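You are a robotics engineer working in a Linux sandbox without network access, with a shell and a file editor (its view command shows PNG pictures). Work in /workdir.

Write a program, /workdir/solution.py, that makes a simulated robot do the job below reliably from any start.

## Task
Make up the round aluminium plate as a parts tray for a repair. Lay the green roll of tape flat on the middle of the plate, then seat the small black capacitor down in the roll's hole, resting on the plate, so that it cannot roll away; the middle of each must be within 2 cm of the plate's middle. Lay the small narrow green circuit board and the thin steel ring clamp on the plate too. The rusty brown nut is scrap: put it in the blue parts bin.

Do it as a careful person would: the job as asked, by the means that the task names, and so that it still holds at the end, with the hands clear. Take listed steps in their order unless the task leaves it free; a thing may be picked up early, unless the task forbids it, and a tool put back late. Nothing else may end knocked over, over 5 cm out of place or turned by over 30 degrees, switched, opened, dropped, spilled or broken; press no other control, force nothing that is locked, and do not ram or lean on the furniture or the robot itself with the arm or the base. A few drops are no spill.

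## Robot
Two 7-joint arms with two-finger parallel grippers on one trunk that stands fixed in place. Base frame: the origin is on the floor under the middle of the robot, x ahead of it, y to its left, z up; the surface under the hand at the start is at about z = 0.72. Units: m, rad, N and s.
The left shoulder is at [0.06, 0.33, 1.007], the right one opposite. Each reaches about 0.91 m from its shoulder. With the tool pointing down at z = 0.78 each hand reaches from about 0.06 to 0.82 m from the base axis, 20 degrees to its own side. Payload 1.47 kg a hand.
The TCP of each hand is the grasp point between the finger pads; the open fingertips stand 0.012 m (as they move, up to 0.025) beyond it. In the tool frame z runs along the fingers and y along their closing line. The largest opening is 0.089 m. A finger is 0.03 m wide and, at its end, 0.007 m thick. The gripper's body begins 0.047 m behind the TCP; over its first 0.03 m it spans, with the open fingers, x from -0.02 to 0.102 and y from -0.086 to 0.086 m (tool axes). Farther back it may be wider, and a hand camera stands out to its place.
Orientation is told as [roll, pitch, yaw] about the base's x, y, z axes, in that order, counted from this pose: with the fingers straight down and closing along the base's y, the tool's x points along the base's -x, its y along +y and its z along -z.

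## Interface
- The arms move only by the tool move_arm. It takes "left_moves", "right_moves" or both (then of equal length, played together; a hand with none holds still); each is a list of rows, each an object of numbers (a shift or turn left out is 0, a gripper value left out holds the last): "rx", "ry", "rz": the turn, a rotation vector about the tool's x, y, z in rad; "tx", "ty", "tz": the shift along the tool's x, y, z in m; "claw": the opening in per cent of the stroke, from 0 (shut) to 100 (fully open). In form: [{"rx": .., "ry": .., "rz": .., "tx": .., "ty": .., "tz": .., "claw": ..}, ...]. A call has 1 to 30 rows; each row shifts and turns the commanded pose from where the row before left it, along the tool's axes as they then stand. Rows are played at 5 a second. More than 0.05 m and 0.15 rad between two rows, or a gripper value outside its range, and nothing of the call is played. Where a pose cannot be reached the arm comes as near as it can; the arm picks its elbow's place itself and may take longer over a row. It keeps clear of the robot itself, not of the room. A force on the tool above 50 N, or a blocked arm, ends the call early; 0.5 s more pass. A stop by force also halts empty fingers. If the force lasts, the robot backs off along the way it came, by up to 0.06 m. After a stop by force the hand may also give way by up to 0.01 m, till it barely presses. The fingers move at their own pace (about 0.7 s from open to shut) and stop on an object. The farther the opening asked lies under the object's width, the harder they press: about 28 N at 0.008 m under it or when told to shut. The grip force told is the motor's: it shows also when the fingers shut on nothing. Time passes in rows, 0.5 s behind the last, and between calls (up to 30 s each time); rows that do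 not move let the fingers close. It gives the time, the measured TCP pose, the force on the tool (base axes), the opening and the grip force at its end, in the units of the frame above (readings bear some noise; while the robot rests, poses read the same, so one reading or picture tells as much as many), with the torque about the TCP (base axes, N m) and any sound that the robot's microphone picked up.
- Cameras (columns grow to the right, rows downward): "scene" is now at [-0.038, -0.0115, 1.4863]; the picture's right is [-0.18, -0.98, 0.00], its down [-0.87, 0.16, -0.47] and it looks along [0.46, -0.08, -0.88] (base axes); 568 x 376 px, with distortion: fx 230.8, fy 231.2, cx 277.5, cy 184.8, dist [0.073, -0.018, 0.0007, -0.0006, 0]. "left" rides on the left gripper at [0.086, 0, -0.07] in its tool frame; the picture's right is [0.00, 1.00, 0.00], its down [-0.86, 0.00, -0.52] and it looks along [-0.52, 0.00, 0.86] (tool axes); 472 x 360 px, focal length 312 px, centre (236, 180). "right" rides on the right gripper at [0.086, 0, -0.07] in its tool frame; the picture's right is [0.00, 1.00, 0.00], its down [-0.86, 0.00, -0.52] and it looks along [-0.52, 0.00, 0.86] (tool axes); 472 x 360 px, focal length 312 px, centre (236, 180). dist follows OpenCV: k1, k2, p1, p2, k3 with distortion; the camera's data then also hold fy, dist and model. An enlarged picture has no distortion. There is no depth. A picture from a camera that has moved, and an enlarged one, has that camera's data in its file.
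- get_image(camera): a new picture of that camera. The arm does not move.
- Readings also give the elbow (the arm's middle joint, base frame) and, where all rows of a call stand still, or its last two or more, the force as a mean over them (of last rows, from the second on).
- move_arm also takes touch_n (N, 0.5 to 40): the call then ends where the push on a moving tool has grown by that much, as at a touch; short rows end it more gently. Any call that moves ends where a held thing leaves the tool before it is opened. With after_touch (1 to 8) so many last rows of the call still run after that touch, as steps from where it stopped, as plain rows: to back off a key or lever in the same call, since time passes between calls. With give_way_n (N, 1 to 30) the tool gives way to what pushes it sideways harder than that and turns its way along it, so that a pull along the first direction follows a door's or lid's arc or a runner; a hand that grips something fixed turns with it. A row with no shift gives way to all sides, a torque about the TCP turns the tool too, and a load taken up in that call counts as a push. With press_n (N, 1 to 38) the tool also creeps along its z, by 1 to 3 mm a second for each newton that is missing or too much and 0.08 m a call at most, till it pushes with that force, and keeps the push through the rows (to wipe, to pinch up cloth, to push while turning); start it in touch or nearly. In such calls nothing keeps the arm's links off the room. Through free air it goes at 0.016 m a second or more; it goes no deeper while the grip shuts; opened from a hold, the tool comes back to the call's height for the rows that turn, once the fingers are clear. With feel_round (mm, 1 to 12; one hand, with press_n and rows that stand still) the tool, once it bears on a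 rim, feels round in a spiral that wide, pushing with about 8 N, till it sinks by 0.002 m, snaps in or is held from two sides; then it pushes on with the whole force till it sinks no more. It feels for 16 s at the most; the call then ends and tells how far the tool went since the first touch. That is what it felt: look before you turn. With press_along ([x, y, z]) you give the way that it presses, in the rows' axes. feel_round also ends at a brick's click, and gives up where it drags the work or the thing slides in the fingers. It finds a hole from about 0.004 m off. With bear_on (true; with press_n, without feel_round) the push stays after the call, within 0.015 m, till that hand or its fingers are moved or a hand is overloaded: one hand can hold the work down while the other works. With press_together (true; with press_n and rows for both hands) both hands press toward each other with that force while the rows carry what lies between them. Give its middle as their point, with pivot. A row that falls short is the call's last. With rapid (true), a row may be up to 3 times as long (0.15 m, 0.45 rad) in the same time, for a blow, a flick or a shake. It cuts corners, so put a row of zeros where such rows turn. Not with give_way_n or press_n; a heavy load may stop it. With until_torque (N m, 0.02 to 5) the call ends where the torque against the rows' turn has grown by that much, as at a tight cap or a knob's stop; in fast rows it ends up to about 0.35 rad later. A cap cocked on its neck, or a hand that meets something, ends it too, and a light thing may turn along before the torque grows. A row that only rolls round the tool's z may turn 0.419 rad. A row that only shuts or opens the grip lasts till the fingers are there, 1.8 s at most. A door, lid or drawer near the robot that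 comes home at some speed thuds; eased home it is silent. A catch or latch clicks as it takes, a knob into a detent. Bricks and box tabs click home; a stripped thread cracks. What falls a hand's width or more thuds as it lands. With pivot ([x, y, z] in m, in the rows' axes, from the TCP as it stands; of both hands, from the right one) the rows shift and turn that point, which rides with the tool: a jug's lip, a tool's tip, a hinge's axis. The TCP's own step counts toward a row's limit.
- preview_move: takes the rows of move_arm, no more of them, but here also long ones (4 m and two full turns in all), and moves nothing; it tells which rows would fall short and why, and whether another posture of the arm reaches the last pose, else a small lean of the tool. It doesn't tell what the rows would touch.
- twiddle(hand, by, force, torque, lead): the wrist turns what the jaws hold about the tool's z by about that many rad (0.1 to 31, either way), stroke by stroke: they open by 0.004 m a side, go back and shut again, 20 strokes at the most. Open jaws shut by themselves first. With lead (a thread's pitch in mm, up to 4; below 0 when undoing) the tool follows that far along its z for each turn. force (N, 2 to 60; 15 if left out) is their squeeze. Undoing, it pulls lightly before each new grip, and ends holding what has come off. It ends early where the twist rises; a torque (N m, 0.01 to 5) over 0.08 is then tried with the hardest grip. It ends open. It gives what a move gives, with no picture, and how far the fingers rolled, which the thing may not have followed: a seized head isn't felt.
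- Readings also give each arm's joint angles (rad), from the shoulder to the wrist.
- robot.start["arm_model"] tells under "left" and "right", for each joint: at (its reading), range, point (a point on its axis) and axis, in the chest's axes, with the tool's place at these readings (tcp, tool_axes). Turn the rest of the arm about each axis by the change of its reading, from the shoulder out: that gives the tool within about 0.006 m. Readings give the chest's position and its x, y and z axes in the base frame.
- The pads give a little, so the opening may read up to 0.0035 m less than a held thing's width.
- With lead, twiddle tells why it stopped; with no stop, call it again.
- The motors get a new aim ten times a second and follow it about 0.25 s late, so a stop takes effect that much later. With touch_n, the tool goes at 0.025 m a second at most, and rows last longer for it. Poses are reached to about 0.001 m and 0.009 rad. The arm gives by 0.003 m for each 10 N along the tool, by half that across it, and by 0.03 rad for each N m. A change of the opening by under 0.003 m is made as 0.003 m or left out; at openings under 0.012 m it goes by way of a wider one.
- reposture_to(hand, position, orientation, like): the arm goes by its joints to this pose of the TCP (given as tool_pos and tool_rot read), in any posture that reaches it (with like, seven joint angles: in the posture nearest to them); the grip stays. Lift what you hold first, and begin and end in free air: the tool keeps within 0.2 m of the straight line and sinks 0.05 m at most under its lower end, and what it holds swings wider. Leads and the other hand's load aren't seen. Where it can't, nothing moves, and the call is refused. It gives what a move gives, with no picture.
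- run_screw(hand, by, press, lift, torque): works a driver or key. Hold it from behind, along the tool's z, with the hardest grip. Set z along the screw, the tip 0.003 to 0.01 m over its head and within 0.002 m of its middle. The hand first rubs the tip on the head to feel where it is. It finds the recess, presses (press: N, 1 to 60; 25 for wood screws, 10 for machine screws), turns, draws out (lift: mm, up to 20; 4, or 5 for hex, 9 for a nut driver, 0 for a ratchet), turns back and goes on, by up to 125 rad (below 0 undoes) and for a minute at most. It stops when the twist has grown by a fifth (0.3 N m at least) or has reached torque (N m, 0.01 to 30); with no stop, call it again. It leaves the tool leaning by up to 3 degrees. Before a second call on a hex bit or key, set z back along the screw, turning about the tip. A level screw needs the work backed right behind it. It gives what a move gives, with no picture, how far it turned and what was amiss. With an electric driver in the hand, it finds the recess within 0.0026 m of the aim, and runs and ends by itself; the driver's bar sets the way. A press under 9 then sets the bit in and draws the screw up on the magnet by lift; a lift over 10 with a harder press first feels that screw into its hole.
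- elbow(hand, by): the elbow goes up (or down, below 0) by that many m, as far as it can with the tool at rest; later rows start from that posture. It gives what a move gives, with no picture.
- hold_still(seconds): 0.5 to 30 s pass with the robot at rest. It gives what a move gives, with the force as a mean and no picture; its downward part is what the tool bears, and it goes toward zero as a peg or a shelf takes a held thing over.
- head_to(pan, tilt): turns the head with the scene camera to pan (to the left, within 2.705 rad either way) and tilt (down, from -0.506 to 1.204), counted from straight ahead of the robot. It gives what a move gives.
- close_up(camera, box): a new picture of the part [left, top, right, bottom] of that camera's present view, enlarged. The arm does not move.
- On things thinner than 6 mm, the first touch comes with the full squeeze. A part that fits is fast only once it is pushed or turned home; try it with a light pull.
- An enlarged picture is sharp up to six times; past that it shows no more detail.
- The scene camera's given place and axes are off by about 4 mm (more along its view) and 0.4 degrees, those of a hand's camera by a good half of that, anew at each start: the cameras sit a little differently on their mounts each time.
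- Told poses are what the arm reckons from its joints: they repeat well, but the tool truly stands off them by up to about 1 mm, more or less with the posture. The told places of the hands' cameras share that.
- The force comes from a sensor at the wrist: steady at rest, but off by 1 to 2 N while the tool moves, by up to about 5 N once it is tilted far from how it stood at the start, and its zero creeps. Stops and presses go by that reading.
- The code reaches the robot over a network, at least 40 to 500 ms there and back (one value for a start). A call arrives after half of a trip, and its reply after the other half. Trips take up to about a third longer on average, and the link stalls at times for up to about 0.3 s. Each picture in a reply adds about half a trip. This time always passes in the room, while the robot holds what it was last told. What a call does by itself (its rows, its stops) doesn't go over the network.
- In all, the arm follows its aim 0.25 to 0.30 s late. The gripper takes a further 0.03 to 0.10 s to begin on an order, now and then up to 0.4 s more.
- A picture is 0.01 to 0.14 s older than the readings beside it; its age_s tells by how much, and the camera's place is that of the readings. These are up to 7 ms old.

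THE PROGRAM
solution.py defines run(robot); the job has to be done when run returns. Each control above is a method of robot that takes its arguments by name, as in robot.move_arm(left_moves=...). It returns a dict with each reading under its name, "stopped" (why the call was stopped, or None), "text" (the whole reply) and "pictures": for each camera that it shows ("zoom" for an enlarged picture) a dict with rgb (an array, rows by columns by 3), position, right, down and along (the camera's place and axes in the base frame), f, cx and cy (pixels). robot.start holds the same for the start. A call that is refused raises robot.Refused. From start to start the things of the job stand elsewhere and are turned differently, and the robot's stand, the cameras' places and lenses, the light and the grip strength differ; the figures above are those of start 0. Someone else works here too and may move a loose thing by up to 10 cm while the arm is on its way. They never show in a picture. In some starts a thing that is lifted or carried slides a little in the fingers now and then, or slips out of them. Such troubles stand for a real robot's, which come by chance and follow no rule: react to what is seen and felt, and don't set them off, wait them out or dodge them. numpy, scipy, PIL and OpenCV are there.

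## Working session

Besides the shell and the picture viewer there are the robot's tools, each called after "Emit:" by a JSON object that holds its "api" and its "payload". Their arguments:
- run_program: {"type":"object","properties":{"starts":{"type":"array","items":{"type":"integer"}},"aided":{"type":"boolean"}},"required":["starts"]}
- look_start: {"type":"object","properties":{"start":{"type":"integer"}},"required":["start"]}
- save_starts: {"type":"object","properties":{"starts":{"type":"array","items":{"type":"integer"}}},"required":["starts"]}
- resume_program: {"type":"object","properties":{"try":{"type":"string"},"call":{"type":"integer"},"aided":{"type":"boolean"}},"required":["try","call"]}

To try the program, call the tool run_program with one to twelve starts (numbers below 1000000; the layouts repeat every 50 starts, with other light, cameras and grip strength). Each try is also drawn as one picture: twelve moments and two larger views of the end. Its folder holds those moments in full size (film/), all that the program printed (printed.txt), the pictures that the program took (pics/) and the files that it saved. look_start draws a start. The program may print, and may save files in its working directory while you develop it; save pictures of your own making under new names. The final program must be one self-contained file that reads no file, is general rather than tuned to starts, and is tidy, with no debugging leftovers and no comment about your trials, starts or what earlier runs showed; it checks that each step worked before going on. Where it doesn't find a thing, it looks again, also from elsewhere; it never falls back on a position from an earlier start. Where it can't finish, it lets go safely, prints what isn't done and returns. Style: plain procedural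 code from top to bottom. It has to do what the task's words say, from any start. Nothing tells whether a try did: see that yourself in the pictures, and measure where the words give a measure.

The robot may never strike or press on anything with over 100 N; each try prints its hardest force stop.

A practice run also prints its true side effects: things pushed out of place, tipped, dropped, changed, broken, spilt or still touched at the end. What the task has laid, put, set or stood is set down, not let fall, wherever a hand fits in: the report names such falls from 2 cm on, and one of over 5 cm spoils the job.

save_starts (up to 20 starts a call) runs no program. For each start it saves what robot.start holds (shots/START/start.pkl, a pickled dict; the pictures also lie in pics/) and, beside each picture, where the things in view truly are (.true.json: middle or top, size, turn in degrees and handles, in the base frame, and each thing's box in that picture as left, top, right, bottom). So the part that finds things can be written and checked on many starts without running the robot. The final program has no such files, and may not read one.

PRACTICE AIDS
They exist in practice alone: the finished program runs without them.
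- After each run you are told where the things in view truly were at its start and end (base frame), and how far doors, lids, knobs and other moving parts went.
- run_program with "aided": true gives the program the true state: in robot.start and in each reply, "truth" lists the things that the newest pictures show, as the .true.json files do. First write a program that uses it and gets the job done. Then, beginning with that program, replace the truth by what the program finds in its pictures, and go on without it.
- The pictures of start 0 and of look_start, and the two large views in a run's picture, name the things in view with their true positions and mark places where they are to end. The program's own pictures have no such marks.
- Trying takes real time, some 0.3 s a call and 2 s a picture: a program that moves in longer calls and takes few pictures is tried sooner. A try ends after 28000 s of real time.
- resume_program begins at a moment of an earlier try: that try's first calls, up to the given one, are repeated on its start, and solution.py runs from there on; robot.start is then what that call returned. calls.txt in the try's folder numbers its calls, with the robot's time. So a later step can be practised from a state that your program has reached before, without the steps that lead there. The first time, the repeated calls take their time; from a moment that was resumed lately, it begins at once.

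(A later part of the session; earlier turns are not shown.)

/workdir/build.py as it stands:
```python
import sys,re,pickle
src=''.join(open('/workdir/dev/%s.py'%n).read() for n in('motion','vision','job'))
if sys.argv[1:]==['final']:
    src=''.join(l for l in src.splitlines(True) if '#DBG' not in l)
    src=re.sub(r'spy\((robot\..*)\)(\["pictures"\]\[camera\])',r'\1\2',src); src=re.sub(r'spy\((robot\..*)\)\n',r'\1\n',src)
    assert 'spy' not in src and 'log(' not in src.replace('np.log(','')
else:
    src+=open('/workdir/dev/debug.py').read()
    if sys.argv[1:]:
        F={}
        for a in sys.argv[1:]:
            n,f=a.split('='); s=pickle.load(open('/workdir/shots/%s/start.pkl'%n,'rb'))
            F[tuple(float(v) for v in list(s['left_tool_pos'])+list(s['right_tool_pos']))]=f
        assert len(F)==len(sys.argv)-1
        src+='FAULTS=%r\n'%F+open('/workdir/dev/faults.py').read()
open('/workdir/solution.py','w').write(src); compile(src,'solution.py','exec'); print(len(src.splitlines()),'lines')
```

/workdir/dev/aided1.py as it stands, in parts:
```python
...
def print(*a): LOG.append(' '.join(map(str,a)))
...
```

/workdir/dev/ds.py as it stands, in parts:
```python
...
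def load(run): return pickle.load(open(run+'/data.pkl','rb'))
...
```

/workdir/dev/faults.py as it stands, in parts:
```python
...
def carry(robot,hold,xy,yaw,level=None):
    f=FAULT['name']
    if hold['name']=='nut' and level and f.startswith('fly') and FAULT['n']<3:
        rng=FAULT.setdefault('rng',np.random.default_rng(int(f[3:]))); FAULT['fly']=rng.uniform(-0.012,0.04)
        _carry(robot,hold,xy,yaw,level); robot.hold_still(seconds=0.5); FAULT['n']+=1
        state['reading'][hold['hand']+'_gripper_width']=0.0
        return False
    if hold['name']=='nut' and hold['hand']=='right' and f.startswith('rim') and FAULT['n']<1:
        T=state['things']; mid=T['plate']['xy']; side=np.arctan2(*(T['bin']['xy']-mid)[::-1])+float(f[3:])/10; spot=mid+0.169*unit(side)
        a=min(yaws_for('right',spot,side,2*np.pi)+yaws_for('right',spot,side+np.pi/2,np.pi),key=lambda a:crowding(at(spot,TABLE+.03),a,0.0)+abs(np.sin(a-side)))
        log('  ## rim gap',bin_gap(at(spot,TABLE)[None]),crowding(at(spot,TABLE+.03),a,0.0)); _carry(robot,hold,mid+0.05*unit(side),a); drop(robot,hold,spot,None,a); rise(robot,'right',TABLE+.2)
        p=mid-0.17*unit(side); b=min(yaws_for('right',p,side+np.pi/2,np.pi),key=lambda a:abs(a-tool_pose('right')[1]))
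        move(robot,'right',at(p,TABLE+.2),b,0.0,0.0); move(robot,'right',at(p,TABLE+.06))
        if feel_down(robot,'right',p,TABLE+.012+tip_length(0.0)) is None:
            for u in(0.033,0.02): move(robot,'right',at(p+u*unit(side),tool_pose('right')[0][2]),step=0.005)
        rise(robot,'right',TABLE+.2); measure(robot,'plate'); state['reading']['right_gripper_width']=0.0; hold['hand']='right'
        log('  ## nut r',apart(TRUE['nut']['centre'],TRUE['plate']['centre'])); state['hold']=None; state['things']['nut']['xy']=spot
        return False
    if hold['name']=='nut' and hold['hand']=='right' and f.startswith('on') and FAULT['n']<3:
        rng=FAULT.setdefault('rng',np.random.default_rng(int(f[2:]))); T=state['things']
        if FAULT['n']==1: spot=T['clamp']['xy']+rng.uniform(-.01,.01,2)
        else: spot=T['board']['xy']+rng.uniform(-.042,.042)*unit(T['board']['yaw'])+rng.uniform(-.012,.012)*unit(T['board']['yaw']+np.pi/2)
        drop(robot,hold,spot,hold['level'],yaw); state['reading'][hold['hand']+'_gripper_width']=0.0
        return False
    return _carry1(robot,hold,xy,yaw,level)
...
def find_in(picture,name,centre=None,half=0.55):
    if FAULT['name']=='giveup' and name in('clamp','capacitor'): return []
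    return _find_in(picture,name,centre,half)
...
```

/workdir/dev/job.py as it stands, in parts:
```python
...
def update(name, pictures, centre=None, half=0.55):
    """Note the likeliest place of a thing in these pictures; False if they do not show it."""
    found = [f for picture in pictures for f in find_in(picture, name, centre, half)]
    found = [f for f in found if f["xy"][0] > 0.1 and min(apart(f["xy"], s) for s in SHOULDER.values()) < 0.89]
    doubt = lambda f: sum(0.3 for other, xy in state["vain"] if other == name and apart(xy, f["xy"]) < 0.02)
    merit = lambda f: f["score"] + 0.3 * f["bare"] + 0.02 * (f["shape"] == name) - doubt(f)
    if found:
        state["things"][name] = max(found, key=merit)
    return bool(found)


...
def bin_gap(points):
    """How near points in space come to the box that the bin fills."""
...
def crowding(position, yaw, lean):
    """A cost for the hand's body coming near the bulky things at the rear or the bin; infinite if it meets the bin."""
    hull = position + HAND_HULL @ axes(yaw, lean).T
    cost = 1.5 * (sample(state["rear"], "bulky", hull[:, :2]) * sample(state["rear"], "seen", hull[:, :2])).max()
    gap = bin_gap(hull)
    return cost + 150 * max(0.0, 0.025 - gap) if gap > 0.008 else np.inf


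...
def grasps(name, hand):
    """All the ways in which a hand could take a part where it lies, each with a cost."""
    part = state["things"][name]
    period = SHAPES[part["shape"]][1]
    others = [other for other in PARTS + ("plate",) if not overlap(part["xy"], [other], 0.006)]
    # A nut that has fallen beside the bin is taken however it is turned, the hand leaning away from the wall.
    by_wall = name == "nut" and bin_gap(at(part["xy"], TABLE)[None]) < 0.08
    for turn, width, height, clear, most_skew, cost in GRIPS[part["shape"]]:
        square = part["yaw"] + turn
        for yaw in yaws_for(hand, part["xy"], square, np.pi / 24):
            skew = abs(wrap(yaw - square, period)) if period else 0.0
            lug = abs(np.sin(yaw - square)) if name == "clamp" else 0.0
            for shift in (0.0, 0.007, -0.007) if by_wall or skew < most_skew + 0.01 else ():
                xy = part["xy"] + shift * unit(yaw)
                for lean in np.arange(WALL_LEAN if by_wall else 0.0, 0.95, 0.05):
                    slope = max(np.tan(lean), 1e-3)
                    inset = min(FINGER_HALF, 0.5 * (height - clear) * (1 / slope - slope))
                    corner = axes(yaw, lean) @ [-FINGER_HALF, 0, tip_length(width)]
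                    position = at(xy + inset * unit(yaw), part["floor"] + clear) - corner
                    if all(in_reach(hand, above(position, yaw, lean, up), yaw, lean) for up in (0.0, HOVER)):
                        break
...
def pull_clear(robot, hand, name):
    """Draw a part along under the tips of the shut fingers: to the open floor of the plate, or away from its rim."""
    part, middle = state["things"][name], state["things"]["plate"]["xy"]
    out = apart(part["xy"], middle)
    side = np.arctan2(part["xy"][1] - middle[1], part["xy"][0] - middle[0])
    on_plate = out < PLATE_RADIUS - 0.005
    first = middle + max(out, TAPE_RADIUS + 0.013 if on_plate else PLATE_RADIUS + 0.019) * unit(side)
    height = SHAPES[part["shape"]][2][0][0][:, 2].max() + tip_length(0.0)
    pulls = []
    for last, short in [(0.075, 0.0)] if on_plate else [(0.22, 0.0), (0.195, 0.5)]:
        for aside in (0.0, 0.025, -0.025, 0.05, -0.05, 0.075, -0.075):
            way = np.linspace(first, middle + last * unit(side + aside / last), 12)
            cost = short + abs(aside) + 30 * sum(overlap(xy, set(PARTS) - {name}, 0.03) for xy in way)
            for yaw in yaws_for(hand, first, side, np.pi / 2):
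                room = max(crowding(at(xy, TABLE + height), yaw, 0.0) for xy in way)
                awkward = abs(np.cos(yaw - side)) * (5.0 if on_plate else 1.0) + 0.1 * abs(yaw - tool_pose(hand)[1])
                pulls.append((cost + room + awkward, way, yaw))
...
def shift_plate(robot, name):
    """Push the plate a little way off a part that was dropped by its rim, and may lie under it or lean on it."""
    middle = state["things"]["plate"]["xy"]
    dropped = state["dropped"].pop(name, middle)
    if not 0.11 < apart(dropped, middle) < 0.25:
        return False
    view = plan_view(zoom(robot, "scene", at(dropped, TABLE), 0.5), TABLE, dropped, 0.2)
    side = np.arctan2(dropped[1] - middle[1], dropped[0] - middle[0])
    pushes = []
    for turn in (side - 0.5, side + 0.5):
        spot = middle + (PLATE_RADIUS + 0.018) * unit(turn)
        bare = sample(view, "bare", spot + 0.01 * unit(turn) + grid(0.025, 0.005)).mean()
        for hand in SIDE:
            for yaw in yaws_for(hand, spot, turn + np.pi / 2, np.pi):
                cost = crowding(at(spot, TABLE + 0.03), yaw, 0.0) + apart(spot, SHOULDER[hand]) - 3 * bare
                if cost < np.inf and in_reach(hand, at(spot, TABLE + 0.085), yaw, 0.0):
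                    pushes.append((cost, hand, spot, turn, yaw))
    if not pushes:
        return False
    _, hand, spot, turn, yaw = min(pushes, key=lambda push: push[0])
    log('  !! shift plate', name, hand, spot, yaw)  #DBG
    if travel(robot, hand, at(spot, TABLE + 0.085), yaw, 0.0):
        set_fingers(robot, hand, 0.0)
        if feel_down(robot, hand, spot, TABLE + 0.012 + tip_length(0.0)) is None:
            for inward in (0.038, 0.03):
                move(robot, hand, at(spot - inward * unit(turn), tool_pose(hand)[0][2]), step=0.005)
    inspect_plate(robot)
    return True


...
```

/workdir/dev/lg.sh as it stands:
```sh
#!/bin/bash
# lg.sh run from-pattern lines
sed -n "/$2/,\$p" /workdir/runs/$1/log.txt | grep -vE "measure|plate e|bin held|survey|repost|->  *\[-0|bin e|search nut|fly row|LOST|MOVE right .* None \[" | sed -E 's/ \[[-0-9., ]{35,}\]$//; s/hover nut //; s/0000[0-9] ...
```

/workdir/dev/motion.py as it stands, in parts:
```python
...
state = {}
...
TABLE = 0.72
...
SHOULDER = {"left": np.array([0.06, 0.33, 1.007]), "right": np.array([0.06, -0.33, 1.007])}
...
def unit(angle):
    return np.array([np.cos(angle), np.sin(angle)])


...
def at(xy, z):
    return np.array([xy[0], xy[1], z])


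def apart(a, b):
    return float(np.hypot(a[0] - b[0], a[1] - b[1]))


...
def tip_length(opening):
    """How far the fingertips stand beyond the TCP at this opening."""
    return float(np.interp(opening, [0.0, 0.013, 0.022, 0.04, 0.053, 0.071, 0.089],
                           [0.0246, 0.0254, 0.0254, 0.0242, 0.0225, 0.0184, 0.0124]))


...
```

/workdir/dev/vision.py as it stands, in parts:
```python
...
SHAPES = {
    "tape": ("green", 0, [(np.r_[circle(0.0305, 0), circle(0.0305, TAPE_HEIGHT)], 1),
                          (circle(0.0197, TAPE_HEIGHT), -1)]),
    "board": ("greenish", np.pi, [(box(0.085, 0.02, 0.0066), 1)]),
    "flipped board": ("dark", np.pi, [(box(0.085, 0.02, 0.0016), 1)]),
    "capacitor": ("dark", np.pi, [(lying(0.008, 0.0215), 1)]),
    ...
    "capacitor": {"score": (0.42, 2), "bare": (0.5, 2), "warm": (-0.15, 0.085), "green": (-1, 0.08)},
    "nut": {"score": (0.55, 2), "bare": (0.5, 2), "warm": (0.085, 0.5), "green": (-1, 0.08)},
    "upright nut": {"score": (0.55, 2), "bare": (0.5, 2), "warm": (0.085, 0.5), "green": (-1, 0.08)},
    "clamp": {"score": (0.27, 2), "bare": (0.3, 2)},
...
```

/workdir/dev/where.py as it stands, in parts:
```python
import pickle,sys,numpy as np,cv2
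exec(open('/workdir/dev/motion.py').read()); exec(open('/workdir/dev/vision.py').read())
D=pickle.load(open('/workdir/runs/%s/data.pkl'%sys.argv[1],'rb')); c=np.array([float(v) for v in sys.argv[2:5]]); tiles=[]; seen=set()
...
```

```bash
cd /workdir && python3 - <<'E'
import re
p='dev/job.py'; s=open(p).read()
s=s.replace('''    by_wall = name == "nut" and bin_gap(at(part["xy"], TABLE)[None]) < 0.08
''','''    by_wall = name == "nut" and bin_gap(at(part["xy"], TABLE)[None]) < 0.08
    shifts = (0.0, 0.007, -0.007) + ((-0.011,) if by_wall else ())
''')
s=s.replace('for shift in (0.0, 0.007, -0.007) if by_wall or skew < most_skew + 0.01 else ():','for shift in shifts if by_wall or skew < most_skew + 0.01 else ():')
s=s.replace('''    height = SHAPES[part["shape"]][2][0][0][:, 2].max() + tip_length(0.0)
''','''    height = SHAPES[part["shape"].replace("upright ", "")][2][0][0][:, 2].max() + tip_length(0.0)
''')
s=s.replace('if not 0.11 < apart(dropped, middle) < 0.25:','if not 0.11 < apart(dropped, middle) < 0.35:')
s=s.replace('''    for turn in (side - 0.5, side + 0.5):
''','''    for turn in side + np.array([-0.5, 0.5, -0.9, 0.9]):
''')
s=s.replace('''                cost = crowding(at(spot, TABLE + 0.03), yaw, 0.0) + apart(spot, SHOULDER[hand]) - 3 * bare
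''','''                cost = crowding(at(spot, TABLE + 0.03), yaw, 0.0) + apart(spot, SHOULDER[hand]) - 3 * bare
                cost += 2 * abs(turn - side)
''')
open(p,'w').write(s)
p='dev/vision.py'; s=open(p).read()
s=s.replace('"nut": {"score": (0.55, 2), "bare": (0.5, 2)','"nut": {"score": (0.55, 2), "bare": (0.3, 2)').replace('"upright nut": {"score": (0.55, 2), "bare": (0.5, 2)','"upright nut": {"score": (0.55, 2), "bare": (0.3, 2)')
open(p,'w').write(s)
E
cat dev/nutev2.py dev/nutrep.py; grep -n "nut\"" dev/vision.py | head; for s in 7 9 12; do dev/lg.sh 037_start$s FAULT 30 | tail -22; done
```

```text
import sys,pickle,glob,numpy as np
from multiprocessing import Pool
exec(open('/workdir/dev/motion.py').read()); exec(open(sys.argv[1]).read())
cv2.setNumThreads(1)
n=sys.argv[2]; ALL=[]
def note(n,p,f): ALL[:]=f
def one(run):
    try: D=pickle.load(open(run+'/data.pkl','rb'))
    except Exception: return []
    rows=[]; last=[]
    for i,d in enumerate(D):
        t=d['truth'].get(n)
        if n not in {n for n,_ in d['found']} or not t: continue
        p=dict(d['pic'],clear=d['pic']['clear'].astype(np.float32)); c=np.array(t['centre'])
        key=(p['position'].round(2).tolist(),p['along'].round(1).tolist(),round(p['f']),c.round(3).tolist(),round(p['cx']))
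        if key in last: continue
        last.append(key)
        state['things']={'plate':{'xy':d['plate']}} if d['plate'] is not None else {}
        tp=np.array(d['truth']['tape']['centre'][:2]); state['things']['tape']={'xy':tp,'floor':floor_at(tp)}
        uv=project(p,c); h,w=p['rgb'].shape[:2]; vis=15<uv[0]<w-15 and 15<uv[1]<h-15 and p['clear'][int(uv[1]),int(uv[0])]>0 and c[2]<0.76
        dist=np.linalg.norm(c-p['position'])
        ok=find_in(p,n,*((None,0.55) if d['camera']=='scene' or dist>0.3 else (c[:2],0.2)))
        ids={id(f) for f in ok}
        rows.append(dict(run=run.split('/')[-1],i=i,name=n,cam=d['camera'],vis=vis,dist=dist,near=apart(c,tp)<0.14,t=t,
            cands=[dict({k:v for k,v in f.items() if k!='view'},ok=id(f) in ids,e=1000*apart(f['xy'],c)) for f in ALL]))
    return rows
runs=[r for g in sys.argv[4:] for r in sorted(glob.glob('/workdir/runs/'+g+'*'))]
with Pool(2) as P: rows=sum(P.map(one,runs,1),[])
pickle.dump(rows,open(sys.argv[3],'wb'))
import pickle,sys,numpy as np
key=lambda f:f['score']+.3*f['bare']+.02*(' ' not in f['shape'])
for fn in sys.argv[1:]:
    rows=pickle.load(open(fn,'rb')); print('=====',fn)
    for kind,sel in (('scene',lambda r:r['cam']=='scene'),('high',lambda r:r['cam']!='scene' and r['dist']>.27),('hover',lambda r:r['cam']!='scene' and r['dist']<=.27)):
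        for near in (False,True):
            R=[r for r in rows if sel(r) and r['vis'] and r['near']==near]
            tp=[max([f for f in r['cands'] if f['e']<15],key=lambda f:f['ok']+key(f),default=None) for r in R]
            good=[f for f in tp if f and f['ok']]
            if not good: continue
            ye=[abs((f['yaw']-np.radians(r['t'].get('turn',r['t'].get('yaw',0)))+np.pi/6)%(np.pi/3)-np.pi/6) for f,r in zip(tp,R) if f and f['ok'] and ' ' not in f['shape'] and r['t']['tilt']<5]
            print('%-5s %s n %3d ok %3d'%(kind,'plate' if near else 'bench',len(tp),len(good)),'score',np.percentile([f['score'] for f in tp if f],[0,5,25,50]).round(2),'e',np.percentile([f['e'] for f in good],[50,90,100]).round(1),'yaw',np.percentile(ye,[50,90,100]).round(2) if ye else '',
                  'wrong pose',sum((' ' in f['shape'])!=(60<r['t']['tilt']<120) for f,r in zip(tp,R) if f and f['ok']))
        fp=sorted([(round(f['score'],2),r['run'][-7:],r['i'],f['xy'].round(2).tolist()) for r in rows if sel(r) for f in r['cands'] if f['ok'] and f['e']>40],reverse=True)
        print('    FP',len(fp),fp[:3])
112:    "nut": ("rust", np.pi / 3, [(np.r_[circle(0.012, 0, TURNS[::8]), circle(0.012, 0.012, TURNS[::8])], 1)]),
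113:    "upright nut": ("rust", np.pi, [(lying(0.012, 0.012, TURNS[::8]), 1)]),
124:    "nut": {"score": (0.55, 2), "bare": (0.3, 2), "warm": (0.085, 0.5), "green": (-1, 0.08)},
125:    "upright nut": {"score": (0.55, 2), "bare": (0.3, 2), "warm": (0.085, 0.5), "green": (-1, 0.08)},
131:LEVELS = {"tape": 0.017, "board": 0.007, "capacitor": 0.007, "nut": 0.007, "clamp": 0.002,
298:    perches = PERCHES if shape.endswith("nut") else () if shape in ("plate", "bin", "tape") else ["tape"]
310:    if shape.endswith("nut") and plate and -0.005 < apart(thing["xy"], plate["xy"]) - PLATE_RADIUS < 0.025:
  width 0.0208 22.4 ahead -0.0001
  relay [0.41468854 0.22557984] 1.0
  lower nut touch 2.4 mm 0.0208
nut try 2 t=68
    nut gap 0.437 z 0.7200 bare 1.00 0.91 e1.8 ('right', 'yaw -0.06 lean 0.00 cost 0.11 open 0.035 w 0.021')
    again nut 0.91 moved 0.3 mm 0.00
  floor 0.7201866666666668 0.72 uphill 0.0000
  width 0.0208 27.5 ahead 0.0007
  ## rim gap 0.06993140842725619 0.0
  lower nut touch 1.9 mm 0.0208
  ## dropped nut [ 0.47761785 -0.1374664 ]
    (truth: plate moved [0.46, 0.03, 0.729] -> [0.462, 0.008, 0.729] tilt 0)
    (truth: nut moved [0.415, 0.226, 0.726] -> [0.478, -0.138, 0.726] tilt 0)
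  ## nut r 0.14687409574189728
nut try 3 t=129
nut try 4 t=328
nut try 5 t=534
nut try 6 t=742
nut try 7 t=948
nut try 8 t=1159
nut try 9 t=1358
END ['board', 'capacitor', 'clamp', 'tape'] t=1566 {'left': (0.73, ([-1.2,  1. ,  0.6])), 'right': (0.67, ([-2.6, -0.2,  2.6]))}
  width 0.0209 22.9 ahead 0.0001
  relay [0.37762391 0.18533201] 1.0
  lower nut touch -0.0 mm 0.0209
nut try 2 t=62
    nut gap 0.444 z 0.7200 bare 1.00 0.92 e0.5 ('right', 'yaw 0.66 lean 0.00 cost 0.04 open 0.035 w 0.021')
    again nut 0.93 moved 0.6 mm 0.02
  floor 0.72126 0.72 uphill 0.0000
  width 0.0209 22.7 ahead -0.0001
  ## rim gap 0.09920122690763221 0.0
  lower nut touch 1.1 mm 0.0209
  ## dropped nut [ 0.47239968 -0.14959137]
    (truth: plate moved [0.378, -0.009, 0.729] -> [0.391, -0.029, 0.729] tilt 0)
    (truth: nut moved [0.378, 0.186, 0.726] -> [0.474, -0.153, 0.726] tilt 0)
  ## nut r 0.14921461054467822
nut try 3 t=121
nut try 4 t=321
nut try 5 t=529
nut try 6 t=735
nut try 7 t=943
nut try 8 t=1149
nut try 9 t=1353
END ['board', 'capacitor', 'clamp', 'tape'] t=1559 {'left': (0.76, ([ 1.8,  1. , -1.4])), 'right': (0.67, ([ 3. , -2.2, -5.2]))}
nut try 2 t=59
    nut gap 0.431 z 0.7200 bare 1.00 0.90 e0.7 ('right', 'yaw 0.54 lean 0.00 cost 0.04 open 0.035 w 0.021')
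    again nut 0.94 moved 0.5 mm 0.01
  floor 0.7199466666666667 0.72 uphill 0.0000
  width 0.0208 23.0 ahead -0.0007
  ## rim gap 0.09043365979794334 0.0
  lower nut touch 0.2 mm 0.0208
  ## dropped nut [ 0.36877196 -0.18296763]
    (truth: plate moved [0.41, -0.02, 0.729] -> [0.406, -0.039, 0.729] tilt 0)
    (truth: nut moved [0.41, 0.176, 0.726] -> [0.368, -0.184, 0.726] tilt 0)
  ## nut r 0.1498966310495336
nut try 3 t=116
    upr gap 0.086 z 0.7200 bare 0.95 0.88 e4.0 ('right', 'yaw -0.29 lean 0.00 cost 4.96 open 0.026 w 0.012')
    again upright nut 0.76 moved 3.9 mm 0.06
  !! pull clear nut cost 2.79 yaw-side 0.00 r 0.154 -> 0.220 [ 0.363 -0.2  ] [ 0.281 -0.22 ]
    touch None
  !! pick failed 0.0 None
nut try 4 t=225
    upr gap 0.087 z 0.7200 bare 0.94 0.85 e3.4 ('right', 'yaw -0.32 lean 0.00 cost 5.20 open 0.026 w 0.012')
    again upright nut 0.75 moved 3.4 mm 0.01
  !! pull clear nut cost 2.76 yaw-side 0.00 r 0.154 -> 0.220 [ 0.362 -0.2  ] [ 0.281 -0.219]
    touch None
```

```bash
cd /workdir && sed -n '/nut try 3/,/nut try 5/p' runs/037_start7/log.txt | cut -c1-170 | head -50; (time python3 dev/nutev2.py dev/vision.py nut /tmp/n_new.pkl 022 027 030 036 037) 2>&1 | tail -3; python3 dev/nutrep.py /tmp/n_new.pkl
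```

```text
nut try 3 t=129
  search nut
survey {'nut': (([0.86 , 0.235]), 0.59, 'e533.7')}
  search nut
survey {'nut': (([0.86 , 0.235]), 0.59, 'e533.7')}
  search nut
survey {'nut': (([0.86 , 0.235]), 0.58, 'e533.7')}
  search nut
survey {'nut': (([0.859, 0.235]), 0.58, 'e533.6')}
  search nut
survey {'nut': (([0.86 , 0.235]), 0.58, 'e533.5')}
  search nut
survey {'nut': (([0.86 , 0.235]), 0.59, 'e533.7')}
  search nut
survey {'nut': (([0.86 , 0.235]), 0.58, 'e533.5')}
  search nut
survey {'nut': (([0.86 , 0.235]), 0.59, 'e533.6')}
nut try 4 t=328
  search nut
survey {'nut': (([0.859, 0.235]), 0.58, 'e533.4')}
  search nut
survey {'nut': (([0.86 , 0.235]), 0.58, 'e533.5')}
  search nut
survey {'nut': (([0.86 , 0.235]), 0.59, 'e533.5')}
  search nut
survey {'nut': (([0.86 , 0.235]), 0.58, 'e533.7')}
  search nut
survey {'nut': (([0.86 , 0.235]), 0.59, 'e533.5')}
  search nut
survey {'nut': (([0.86 , 0.235]), 0.58, 'e533.7')}
  search nut
survey {'nut': (([0.86 , 0.235]), 0.58, 'e533.5')}
  search nut
survey {'nut': (([0.86 , 0.235]), 0.57, 'e533.5')}
nut try 5 t=534
real	3m32.418s
user	6m39.869s
sys	0m4.844s
===== /tmp/n_new.pkl
scene bench n 104 ok  80 score [0.43 0.53 0.73 0.9 ] e [ 6.3 11.4 12.5] yaw [0.49 0.52 0.52] wrong pose 14
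scene plate n  55 ok  49 score [0.35 0.45 0.77 0.89] e [ 6.  11.2 11.9] yaw [0.49 0.52 0.52] wrong pose 6
    FP 23 [(0.73, '_start1', 24, [0.43, -0.25]), (0.59, '_start7', 24, [0.86, 0.24]), (0.58, 'start59', 4, [0.81, 0.23])]
high  bench n  40 ok  22 score [0.49 0.54 0.7  0.79] e [1.5 2.7 2.9] yaw [0.51 0.52 0.52] wrong pose 4
high  plate n  28 ok  22 score [0.39 0.53 0.66 0.77] e [1.4 2.9 3.1] yaw [0.48 0.49 0.49] wrong pose 0
    FP 1 [(0.6, '_start2', 538, [0.61, -0.03])]
hover bench n 143 ok 136 score [0.56 0.67 0.88 0.92] e [1.  2.1 4.6] yaw [0.51 0.52 0.52] wrong pose 7
hover plate n  84 ok  82 score [0.48 0.59 0.75 0.84] e [0.9 2.5 3.5] yaw [0.51 0.52 0.52] wrong pose 0
    FP 6 [(0.93, '_start1', 32, [0.43, -0.25]), (0.9, '_start1', 34, [0.43, -0.25]), (0.84, '_start1', 32, [0.43, -0.25])]
```

```bash
cd /workdir && python3 - <<'E'
p='dev/job.py'; s=open(p).read()
old='''    found = [f for picture in pictures for f in find_in(picture, name, centre, half)]
    found = [f for f in found if f["xy"][0] > 0.1 and min(apart(f["xy"], s) for s in SHOULDER.values()) < 0.89]
    doubt = lambda f: sum(0.3 for other, xy in state["vain"] if other == name and apart(xy, f["xy"]) < 0.02)
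    merit = lambda f: f["score"] + 0.3 * f["bare"] + 0.02 * (f["shape"] == name) - doubt(f)
'''
new='''    near = lambda f: f["xy"][0] > 0.1 and min(apart(f["xy"], shoulder) for shoulder in SHOULDER.values()) < 0.89
    doubts = lambda f: sum(other == name and apart(xy, f["xy"]) < 0.02 for other, xy in state["vain"])
    merit = lambda f: f["score"] + 0.3 * f["bare"] + 0.02 * (f["shape"] == name) - 0.3 * doubts(f)
    found = [f for picture in pictures for f in find_in(picture, name, centre, half) if near(f) and doubts(f) < 4]
'''
assert old in s
s=s.replace(old,new); open(p,'w').write(s)
p='dev/faults.py'; s=open(p).read()
s=s.replace("state['hold']=None; state['things']['nut']['xy']=spot","state['hold']=None; state['things']['nut']['xy']=spot; state['dropped']['nut']=spot+0.1*unit(side)")
open(p,'w').write(s)
E
python3 - <<'E'
import pickle
rows=pickle.load(open('/tmp/n_new.pkl','rb'))
from collections import Counter
for r in rows:
    for f in r['cands']:
        if f['ok'] and f['e']>40 and not r['run'].endswith('037_start1'): print(r['run'],r['i'],r['cam'],f['shape'],round(f['score'],2),round(f['bare'],2),round(f['warm'],2),f['xy'].round(2))
print('true with low bare')
for r in rows:
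    for f in r['cands']:
        if f['ok'] and f['e']<15 and f['bare']<.55: print(r['run'],r['i'],r['cam'],f['shape'],round(f['score'],2),round(f['bare'],2),round(f['warm'],2),f['xy'].round(2))
E
```

```text
022_start52 5 scene upright nut 0.56 0.69 0.12 [0.2  0.49]
022_start59 4 scene upright nut 0.58 0.56 0.47 [0.81 0.23]
022_start59 7 scene upright nut 0.55 0.54 0.48 [0.81 0.23]
022_start61 4 scene upright nut 0.56 0.55 0.45 [0.8  0.23]
030_start13 4 scene upright nut 0.56 0.54 0.43 [0.79 0.18]
030_start13 5 scene upright nut 0.57 0.53 0.13 [0.19 0.51]
030_start2 40 scene upright nut 0.55 0.55 0.42 [0.81 0.19]
030_start2 41 scene upright nut 0.55 0.62 0.11 [0.21 0.52]
030_start6 4 scene upright nut 0.56 0.54 0.42 [0.82 0.19]
030_start9 4 scene upright nut 0.56 0.54 0.46 [0.81 0.23]
036_start1 4 scene upright nut 0.56 0.55 0.39 [0.81 0.19]
036_start11 27 scene upright nut 0.57 0.53 0.49 [0.8  0.24]
036_start7 4 scene upright nut 0.58 0.54 0.42 [0.86 0.24]
036_start7 7 scene upright nut 0.55 0.54 0.43 [0.86 0.24]
036_start7 32 scene upright nut 0.58 0.54 0.41 [0.86 0.23]
036_start7 35 scene upright nut 0.55 0.55 0.43 [0.86 0.24]
037_start2 538 right upright nut 0.6 0.54 0.09 [ 0.61 -0.03]
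037_start6 4 scene upright nut 0.55 0.53 0.47 [0.82 0.19]
037_start7 4 scene upright nut 0.58 0.54 0.43 [0.86 0.24]
037_start7 24 scene upright nut 0.59 0.54 0.42 [0.86 0.24]
037_start9 4 scene upright nut 0.57 0.53 0.48 [0.81 0.23]
037_start9 24 scene upright nut 0.57 0.53 0.47 [0.81 0.23]
037_start9 27 scene upright nut 0.55 0.54 0.5 [0.81 0.23]
true with low bare
030_start8 35 right upright nut 0.59 0.51 0.19 [ 0.47 -0.01]
030_start8 36 right upright nut 0.73 0.54 0.28 [ 0.47 -0.02]
037_start10 41 right upright nut 0.67 0.5 0.33 [ 0.42 -0.08]
037_start10 43 right upright nut 0.7 0.51 0.32 [ 0.42 -0.08]
037_start2 39 scene nut 0.57 0.35 0.12 [ 0.5  -0.02]
037_start2 49 right upright nut 0.89 0.48 0.22 [ 0.5  -0.02]
037_start2 223 right nut 0.75 0.5 0.21 [ 0.49 -0.02]
037_start2 223 right upright nut 0.82 0.44 0.21 [ 0.5  -0.02]
037_start2 238 right nut 0.77 0.49 0.19 [ 0.49 -0.02]
037_start2 238 right upright nut 0.8 0.48 0.2 [ 0.49 -0.02]
037_start2 317 right nut 0.77 0.46 0.22 [ 0.49 -0.02]
037_start2 317 right upright nut 0.9 0.48 0.26 [ 0.49 -0.02]
037_start2 332 right nut 0.76 0.51 0.21 [ 0.49 -0.02]
037_start2 332 right upright nut 0.83 0.47 0.19 [ 0.49 -0.02]
037_start2 333 right nut 0.66 0.4 0.17 [ 0.5  -0.02]
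037_start2 333 right upright nut 0.82 0.49 0.2 [ 0.5  -0.02]
037_start2 349 right nut 0.67 0.43 0.17 [ 0.5  -0.02]
037_start2 349 right upright nut 0.81 0.49 0.19 [ 0.5  -0.02]
037_start2 380 right nut 0.79 0.5 0.19 [ 0.49 -0.02]
037_start2 380 right upright nut 0.91 0.49 0.23 [ 0.49 -0.02]
037_start2 433 right nut 0.65 0.39 0.15 [ 0.5  -0.02]
037_start2 433 right upright nut 0.79 0.45 0.17 [ 0.5  -0.02]
037_start2 497 right nut 0.65 0.39 0.15 [ 0.5  -0.02]
037_start2 497 right upright nut 0.77 0.46 0.17 [ 0.5  -0.02]
037_start2 513 right nut 0.65 0.41 0.14 [ 0.5  -0.02]
037_start2 513 right upright nut 0.76 0.47 0.18 [ 0.5  -0.02]
037_start4 36 right nut 0.92 0.45 0.24 [0.44 0.04]
037_start4 36 right upright nut 0.74 0.46 0.25 [0.44 0.04]
037_start4 38 right nut 0.92 0.44 0.25 [0.44 0.04]
037_start4 38 right upright nut 0.79 0.49 0.26 [0.44 0.04]
037_start4 40 right nut 0.86 0.49 0.22 [0.44 0.04]
037_start4 40 right upright nut 0.78 0.46 0.25 [0.44 0.04]
037_start4 56 right nut 0.93 0.51 0.32 [0.42 0.06]
037_start4 56 right upright nut 0.83 0.53 0.31 [0.42 0.06]
037_start6 39 right nut 0.96 0.52 0.29 [0.36 0.01]
037_start6 39 right upright nut 0.74 0.53 0.26 [0.36 0.01]
037_start6 41 right nut 0.96 0.52 0.27 [0.36 0.01]
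```

```bash
cd /workdir && python3 - <<'E'
import pickle,numpy as np
rows=pickle.load(open('/tmp/n_new.pkl','rb'))
for cam in ('scene','hand'):
    w=[f['warm'] for r in rows for f in r['cands'] if f['e']<12 and f['score']>.55 and (r['cam']=='scene')==(cam=='scene') and r['vis']]
    print(cam,len(w),np.percentile(w,[0,1,5,50,95,99,100]).round(2))
E
```

```text
scene 262 [0.02 0.05 0.12 0.2  0.24 0.26 0.27]
hand 527 [0.02 0.02 0.12 0.22 0.28 0.32 0.35]
```

```bash
cd /workdir && python3 build.py 1=fly11 7=rim-2 9=rim3 12=rim0 2=on1 3=caprim 4=clamprim 5=boardrim 8=nutby0_25 10=capside 13=rand41 15=rand42
```

```text
1358 lines
```

Emit:
{"api": "run_program", "payload": {"starts": [1,7,9,12,2,3,4,5,8,10,13,15], "aided": true}}

```text
start 1: the program ran to its end; ended at 249 s after 154 calls; force stops 0; side effects: none; picture: runs/038_start1/film.png
truly, at the start (base frame, m): insulating tape middle [0.274, 0.247, 0.729], turned -19.0 degrees; aluminium plate middle [0.41, -0.02, 0.729], turned -90.0 degrees; small black capacitor middle [0.513, 0.211, 0.728], turned 66.0 degrees; green circuit board middle [0.617, 0.024, 0.723], turned -151.0 degrees; steel neck clamp middle [0.587, 0.173, 0.722], turned -22.0 degrees; rusty nut middle [0.419, 0.381, 0.726], turned 27.0 degrees; salvage bin middle [0.388, -0.331, 0.782], turned -106.0 degrees
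truly, at the end (base frame, m): insulating tape middle [0.274, 0.247, 0.729], turned -19.0 degrees; aluminium plate middle [0.41, -0.019, 0.729], turned -90.0 degrees; small black capacitor middle [0.513, 0.211, 0.728], turned 66.0 degrees; green circuit board middle [0.617, 0.024, 0.723], turned -151.0 degrees; steel neck clamp middle [0.587, 0.173, 0.722], turned -22.0 degrees; rusty nut middle [0.359, -0.325, 0.73], turned 164.0 degrees; salvage bin middle [0.388, -0.331, 0.783], turned -106.0 degrees
truly, parts that move: pliers handle turns from 0 (shut) to 32 (open) degrees: 0.1 at the start, 0.1 to 0.1 on the way, 0.1 at the end

start 7: the program ran to its end; ended at 611 s after 372 calls; force stops 0; side effects: none; picture: runs/038_start7/film.png
truly, at the start (base frame, m): insulating tape middle [0.316, 0.352, 0.729], turned 33.0 degrees; aluminium plate middle [0.46, 0.03, 0.729], turned -90.0 degrees; small black capacitor middle [0.594, 0.35, 0.728], turned -67.0 degrees; green circuit board middle [0.691, 0.234, 0.723], turned 28.0 degrees; steel neck clamp middle [0.443, 0.336, 0.722], turned 141.0 degrees; rusty nut middle [0.404, 0.456, 0.726], turned 178.0 degrees; salvage bin middle [0.558, -0.28, 0.782], turned 92.0 degrees
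truly, at the end (base frame, m): insulating tape middle [0.316, 0.352, 0.729], turned 33.0 degrees; aluminium plate middle [0.474, 0.035, 0.729], turned -93.0 degrees; small black capacitor middle [0.594, 0.35, 0.728], turned -67.0 degrees; green circuit board middle [0.691, 0.234, 0.723], turned 28.0 degrees; steel neck clamp middle [0.443, 0.336, 0.722], turned 141.0 degrees; rusty nut middle [0.478, -0.138, 0.726], turned 96.0 degrees; salvage bin middle [0.558, -0.28, 0.782], turned 92.0 degrees
truly, parts that move: pliers handle turns from 0 (shut) to 32 (open) degrees: 0.1 at the start, 0.1 to 0.1 on the way, 0.1 at the end; television channel up key slides from 0 (shut) to 2 (open) mm: -0 at the start, -0 to -0 on the way, -0 at the end; television channel down key slides from 0 (shut) to 2 (open) mm: -0 at the start, -0 to -0 on the way, -0 at the end; television volume up key slides from 0 (shut) to 2 (open) mm: -0 at the start, -0 to -0 on the way, -0 at the end; television volume down key slides from 0 (shut) to 2 (open) mm: -0 at the start, -0 to -0 on the way, -0 at the end; television menu key slides from 0 (shut) to 2 (open) mm: -0 at the start, -0 to -0 on the way, -0 at the end
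Not done: the nut is not in the bin

start 9: the program ran to its end; ended at 559 s after 347 calls; force stops 0; side effects: none; picture: runs/038_start9/film.png
truly, at the start (base frame, m): insulating tape middle [0.498, 0.194, 0.729], turned 88.0 degrees; aluminium plate middle [0.378, -0.009, 0.729], turned -177.0 degrees; small black capacitor middle [0.527, 0.286, 0.728], turned 170.0 degrees; green circuit board middle [0.487, 0.303, 0.723], turned 83.0 degrees; steel neck clamp middle [0.732, 0.135, 0.722], turned -5.0 degrees; rusty nut middle [0.273, 0.388, 0.726], turned -84.0 degrees; salvage bin middle [0.475, -0.325, 0.782], turned 98.0 degrees
truly, at the end (base frame, m): insulating tape middle [0.498, 0.194, 0.729], turned 88.0 degrees; aluminium plate middle [0.362, -0.014, 0.729], turned -177.0 degrees; small black capacitor middle [0.527, 0.286, 0.728], turned 170.0 degrees; green circuit board middle [0.487, 0.303, 0.723], turned 83.0 degrees; steel neck clamp middle [0.732, 0.135, 0.722], turned -5.0 degrees; rusty nut middle [0.475, -0.153, 0.726], turned -176.0 degrees; salvage bin middle [0.475, -0.325, 0.782], turned 98.0 degrees
truly, parts that move: pliers handle turns from 0 (shut) to 32 (open) degrees: 0.1 at the start, 0.1 to 0.1 on the way, 0.1 at the end; television channel up key slides from 0 (shut) to 2 (open) mm: -0 at the start, -0 to -0 on the way, -0 at the end; television channel down key slides from 0 (shut) to 2 (open) mm: -0 at the start, -0 to -0 on the way, -0 at the end; television volume up key slides from 0 (shut) to 2 (open) mm: -0 at the start, -0 to -0 on the way, -0 at the end; television volume down key slides from 0 (shut) to 2 (open) mm: -0 at the start, -0 to -0 on the way, -0 at the end
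Not done: the nut is not in the bin

start 12: the program ran to its end; ended at 183 s after 100 calls; force stops 0; side effects: none; picture: runs/038_start12/film.png
truly, at the start (base frame, m): insulating tape middle [0.334, 0.237, 0.729], turned -125.0 degrees; aluminium plate middle [0.41, -0.02, 0.729], turned -90.0 degrees; small black capacitor middle [0.585, 0.018, 0.728], turned 86.0 degrees; green circuit board middle [0.741, 0.11, 0.723], turned -145.0 degrees; steel neck clamp middle [0.464, 0.217, 0.722], turned 129.0 degrees; rusty nut middle [0.493, 0.283, 0.726], turned 31.0 degrees; salvage bin middle [0.323, -0.364, 0.782], turned -77.0 degrees
truly, at the end (base frame, m): insulating tape middle [0.334, 0.237, 0.729], turned -125.0 degrees; aluminium plate middle [0.406, -0.039, 0.729], turned -90.0 degrees; small black capacitor middle [0.585, 0.018, 0.728], turned 86.0 degrees; green circuit board middle [0.741, 0.11, 0.723], turned -145.0 degrees; steel neck clamp middle [0.464, 0.217, 0.722], turned 129.0 degrees; rusty nut middle [0.287, -0.37, 0.73], turned 132.0 degrees; salvage bin middle [0.323, -0.364, 0.783], turned -77.0 degrees
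truly, parts that move: pliers handle turns from 0 (shut) to 32 (open) degrees: 0.1 at the start, 0.1 to 0.1 on the way, 0.1 at the end

start 2: the program ran to its end; ended at 407 s after 245 calls; force stops 0; side effects: none; picture: runs/038_start2/film.png
truly, at the start (base frame, m): insulating tape middle [0.377, 0.203, 0.729], turned 107.0 degrees; aluminium plate middle [0.452, -0.009, 0.729], turned 0.0 degrees; small black capacitor middle [0.491, 0.344, 0.728], turned -32.0 degrees; green circuit board middle [0.723, 0.096, 0.723], turned 71.0 degrees; steel neck clamp middle [0.704, 0.187, 0.722], turned -145.0 degrees; rusty nut middle [0.446, 0.203, 0.726], turned -141.0 degrees; salvage bin middle [0.326, -0.349, 0.782], turned 55.0 degrees
truly, at the end (base frame, m): insulating tape middle [0.449, -0.01, 0.731], turned 107.0 degrees; aluminium plate middle [0.452, -0.009, 0.729], turned 0.0 degrees; small black capacitor middle [0.452, -0.01, 0.73], turned -31.0 degrees; green circuit board middle [0.518, -0.029, 0.725], turned 70.0 degrees; steel neck clamp middle [0.487, 0.053, 0.724], turned -95.0 degrees; rusty nut middle [0.356, -0.369, 0.734], turned -34.0 degrees; salvage bin middle [0.326, -0.349, 0.783], turned 55.0 degrees
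truly, parts that move: pliers handle turns from 0 (shut) to 32 (open) degrees: 0.1 at the start, 0.1 to 0.1 on the way, 0.1 at the end

start 3: the program ran to its end; ended at 308 s after 153 calls; force stops 0; side effects: none; picture: runs/038_start3/film.png
truly, at the start (base frame, m): insulating tape middle [0.451, 0.237, 0.729], turned 92.0 degrees; aluminium plate middle [0.48, -0.064, 0.729], turned 86.0 degrees; small black capacitor middle [0.298, 0.159, 0.728], turned 27.0 degrees; green circuit board middle [0.766, 0.049, 0.723], turned -69.0 degrees; steel neck clamp middle [0.569, 0.22, 0.722], turned -103.0 degrees; rusty nut middle [0.423, 0.373, 0.726], turned 88.0 degrees; salvage bin middle [0.43, -0.398, 0.782], turned -165.0 degrees
truly, at the end (base frame, m): insulating tape middle [0.479, -0.063, 0.731], turned 92.0 degrees; aluminium plate middle [0.48, -0.064, 0.729], turned 86.0 degrees; small black capacitor middle [0.48, -0.062, 0.73], turned 146.0 degrees; green circuit board middle [0.533, -0.016, 0.725], turned -47.0 degrees; steel neck clamp middle [0.545, -0.091, 0.724], turned -178.0 degrees; rusty nut middle [0.438, -0.431, 0.73], turned -15.0 degrees; salvage bin middle [0.43, -0.398, 0.783], turned -165.0 degrees
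truly, parts that move: pliers handle turns from 0 (shut) to 32 (open) degrees: 0.1 at the start, 0.1 to 0.1 on the way, 0.1 at the end

start 4: the program ran to its end; ended at 203 s after 122 calls; force stops 0; side effects: none; picture: runs/038_start4/film.png
truly, at the start (base frame, m): insulating tape middle [0.262, 0.374, 0.729], turned -121.0 degrees; aluminium plate middle [0.411, -0.002, 0.729], turned 2.0 degrees; small black capacitor middle [0.498, 0.19, 0.728], turned 134.0 degrees; green circuit board middle [0.684, -0.008, 0.723], turned -18.0 degrees; steel neck clamp middle [0.423, 0.262, 0.722], turned -111.0 degrees; rusty nut middle [0.6, 0.105, 0.726], turned -163.0 degrees; salvage bin middle [0.318, -0.39, 0.782], turned 159.0 degrees
truly, at the end (base frame, m): insulating tape middle [0.408, -0.001, 0.731], turned -121.0 degrees; aluminium plate middle [0.411, -0.002, 0.729], turned 2.0 degrees; small black capacitor middle [0.408, 0.0, 0.73], turned 133.0 degrees; green circuit board middle [0.432, 0.066, 0.725], turned -18.0 degrees; steel neck clamp middle [0.419, 0.111, 0.73], turned -134.0 degrees; rusty nut middle [0.306, -0.42, 0.73], turned -171.0 degrees; salvage bin middle [0.318, -0.39, 0.783], turned 159.0 degrees
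truly, parts that move: pliers handle turns from 0 (shut) to 32 (open) degrees: 0.1 at the start, 0.1 to 0.1 on the way, 0.1 at the end

start 5: the program ran to its end; ended at 266 s after 136 calls; force stops 0; side effects: none; picture: runs/038_start5/film.png
truly, at the start (base frame, m): insulating tape middle [0.313, 0.293, 0.729], turned 29.0 degrees; aluminium plate middle [0.336, -0.078, 0.729], turned -6.0 degrees; small black capacitor middle [0.418, 0.331, 0.728], turned 160.0 degrees; green circuit board middle [0.687, 0.091, 0.723], turned -32.0 degrees; steel neck clamp middle [0.402, 0.181, 0.722], turned -29.0 degrees; rusty nut middle [0.426, 0.127, 0.726], turned 110.0 degrees; salvage bin middle [0.527, -0.396, 0.782], turned 6.0 degrees; television front frame middle [0.717, 0.449, 0.884], turned -71.0 degrees; purple toothbrush middle [0.727, 0.225, 0.728], turned 24.0 degrees
truly, at the end (base frame, m): insulating tape middle [0.336, -0.08, 0.731], turned 29.0 degrees; aluminium plate middle [0.336, -0.078, 0.729], turned -6.0 degrees; small black capacitor middle [0.334, -0.081, 0.73], turned 157.0 degrees; green circuit board middle [0.343, -0.009, 0.725], turned -10.0 degrees; steel neck clamp middle [0.401, -0.084, 0.724], turned -29.0 degrees; rusty nut middle [0.53, -0.432, 0.73], turned 36.0 degrees; salvage bin middle [0.527, -0.396, 0.783], turned 6.0 degrees
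truly, parts that move: pliers handle turns from 0 (shut) to 32 (open) degrees: 0.1 at the start, 0.1 to 0.1 on the way, 0.1 at the end

start 8: the program ran to its end; ended at 239 s after 140 calls; force stops 0; side effects: none; picture: runs/038_start8/film.png
truly, at the start (base frame, m): insulating tape middle [0.349, 0.233, 0.729], turned -10.0 degrees; aluminium plate middle [0.41, -0.07, 0.729], turned -90.0 degrees; small black capacitor middle [0.487, 0.277, 0.728], turned 32.0 degrees; green circuit board middle [0.735, 0.034, 0.723], turned -54.0 degrees; steel neck clamp middle [0.567, 0.182, 0.722], turned -5.0 degrees; rusty nut middle [0.311, 0.312, 0.726], turned 63.0 degrees; salvage bin middle [0.344, -0.334, 0.782], turned 77.0 degrees
truly, at the end (base frame, m): insulating tape middle [0.41, -0.069, 0.731], turned -10.0 degrees; aluminium plate middle [0.41, -0.07, 0.729], turned -90.0 degrees; small black capacitor middle [0.41, -0.068, 0.73], turned 29.0 degrees; green circuit board middle [0.466, -0.027, 0.725], turned -54.0 degrees; steel neck clamp middle [0.467, -0.102, 0.724], turned -30.0 degrees; rusty nut middle [0.309, -0.326, 0.73], turned 168.0 degrees; salvage bin middle [0.344, -0.334, 0.783], turned 77.0 degrees
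truly, parts that move: pliers handle turns from 0 (shut) to 32 (open) degrees: 0.1 at the start, 0.1 to 0.1 on the way, 0.1 at the end

start 10: the program ran to its end; ended at 247 s after 147 calls; force stops 0; side effects: none; picture: runs/038_start10/film.png
truly, at the start (base frame, m): insulating tape middle [0.422, 0.247, 0.729], turned -78.0 degrees; aluminium plate middle [0.41, -0.12, 0.729], turned -90.0 degrees; small black capacitor middle [0.419, 0.316, 0.728], turned -132.0 degrees; green circuit board middle [0.696, -0.037, 0.723], turned -81.0 degrees; steel neck clamp middle [0.614, -0.08, 0.722], turned 51.0 degrees; rusty nut middle [0.5, 0.058, 0.726], turned -180.0 degrees; salvage bin middle [0.476, -0.427, 0.782], turned -133.0 degrees
truly, at the end (base frame, m): insulating tape middle [0.413, -0.12, 0.731], turned -79.0 degrees; aluminium plate middle [0.41, -0.12, 0.729], turned -90.0 degrees; small black capacitor middle [0.412, -0.121, 0.73], turned -136.0 degrees; green circuit board middle [0.478, -0.11, 0.725], turned -82.0 degrees; steel neck clamp middle [0.421, -0.054, 0.724], turned 111.0 degrees; rusty nut middle [0.505, -0.451, 0.73], turned 137.0 degrees; salvage bin middle [0.476, -0.427, 0.783], turned -133.0 degrees
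truly, parts that move: pliers handle turns from 0 (shut) to 32 (open) degrees: 0.1 at the start, 0.1 to 0.1 on the way, 0.1 at the end

start 13: the program ran to its end; ended at 348 s after 197 calls; force stops 0; side effects: green circuit board was let fall 3 cm into its place; picture: runs/038_start13/film.png
truly, at the start (base frame, m): insulating tape middle [0.31, 0.391, 0.729], turned -102.0 degrees; aluminium plate middle [0.396, -0.032, 0.729], turned 4.0 degrees; small black capacitor middle [0.308, 0.23, 0.728], turned -13.0 degrees; green circuit board middle [0.673, 0.034, 0.723], turned 153.0 degrees; steel neck clamp middle [0.421, 0.249, 0.722], turned -112.0 degrees; rusty nut middle [0.586, 0.143, 0.726], turned -118.0 degrees; salvage bin middle [0.321, -0.335, 0.782], turned -167.0 degrees
truly, at the end (base frame, m): insulating tape middle [0.396, -0.034, 0.731], turned -103.0 degrees; aluminium plate middle [0.396, -0.032, 0.729], turned 4.0 degrees; small black capacitor middle [0.396, -0.04, 0.73], turned -179.0 degrees; green circuit board middle [0.447, 0.029, 0.725], turned 145.0 degrees; steel neck clamp middle [0.466, -0.039, 0.724], turned 158.0 degrees; rusty nut middle [0.33, -0.37, 0.73], turned 165.0 degrees; salvage bin middle [0.321, -0.335, 0.783], turned -167.0 degrees
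truly, parts that move: pliers handle turns from 0 (shut) to 32 (open) degrees: 0.1 at the start, 0.1 to 0.1 on the way, 0.1 at the end

start 15: the program ran to its end; ended at 305 s after 192 calls; force stops 0; side effects: green circuit board was let fall 3 cm into its place; picture: runs/038_start15/film.png
truly, at the start (base frame, m): insulating tape middle [0.252, 0.257, 0.729], turned 122.0 degrees; aluminium plate middle [0.41, -0.02, 0.729], turned -90.0 degrees; small black capacitor middle [0.327, 0.286, 0.728], turned 179.0 degrees; green circuit board middle [0.693, 0.036, 0.723], turned -136.0 degrees; steel neck clamp middle [0.471, 0.23, 0.722], turned -115.0 degrees; rusty nut middle [0.446, 0.323, 0.726], turned -51.0 degrees; salvage bin middle [0.329, -0.34, 0.782], turned -6.0 degrees
truly, at the end (base frame, m): insulating tape middle [0.412, -0.027, 0.731], turned 120.0 degrees; aluminium plate middle [0.41, -0.02, 0.729], turned -90.0 degrees; small black capacitor middle [0.412, -0.027, 0.73], turned -180.0 degrees; green circuit board middle [0.435, 0.031, 0.725], turned -152.0 degrees; steel neck clamp middle [0.471, 0.074, 0.733], turned -122.0 degrees; rusty nut middle [0.326, -0.376, 0.734], turned -96.0 degrees; salvage bin middle [0.329, -0.34, 0.783], turned -6.0 degrees
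truly, parts that move: pliers handle turns from 0 (shut) to 32 (open) degrees: 0.1 at the start, 0.1 to 0.1 on the way, 0.1 at the end
```

```bash
cd /workdir && for s in 7 9; do sed -n '/nut try 3/,$p' runs/038_start$s/log.txt | grep -vE "repost|->  *\[-0|survey" | sed -E 's/ \[[-0-9., ]{35,}\]$//' | cut -c1-150 | uniq -c | head -50; done
```

```text
      1 nut try 3 t=128
      5   search nut
      1 nut try 4 t=302
      2   search nut
      1 nut try 5 t=381
      3   search nut
      1 nut try 6 t=517
      1   search nut
      1   !! shift plate nut right [ 0.39896626 -0.14514116] -0.38927319587704834
      1     (truth: plate moved [0.462, 0.008, 0.729] -> [0.474, 0.035, 0.729] tilt 0)
      1   measure plate e1.4
      1   plate e1.4 {} []
      1 nut try 7 t=572
      1   search nut
      1 END ['board', 'capacitor', 'clamp', 'tape'] t=611 {'left': (0.79, ([-1. ,  0.4,  0. ])), 'right': (0.64, ([-2.4, -0.8,  2.6]))}
      1 nut try 3 t=127
      8   search nut
      1 nut try 4 t=432
      1   search nut
      1   !! shift plate nut right [ 0.53906854 -0.10645181] -2.043102572780974
      1     (truth: plate moved [0.392, -0.03, 0.729] -> [0.362, -0.014, 0.729] tilt 0)
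      1   measure plate e2.7
      1   plate e2.7 {} []
      1 nut try 5 t=489
      1   search nut
      1 nut try 9 t=523
      1   search nut
      1 END ['board', 'capacitor', 'clamp', 'tape'] t=559 {'left': (0.77, ([ 1.8,  0.6, -1. ])), 'right': (0.66, ([ 3. , -2.6, -5. ]))}
```

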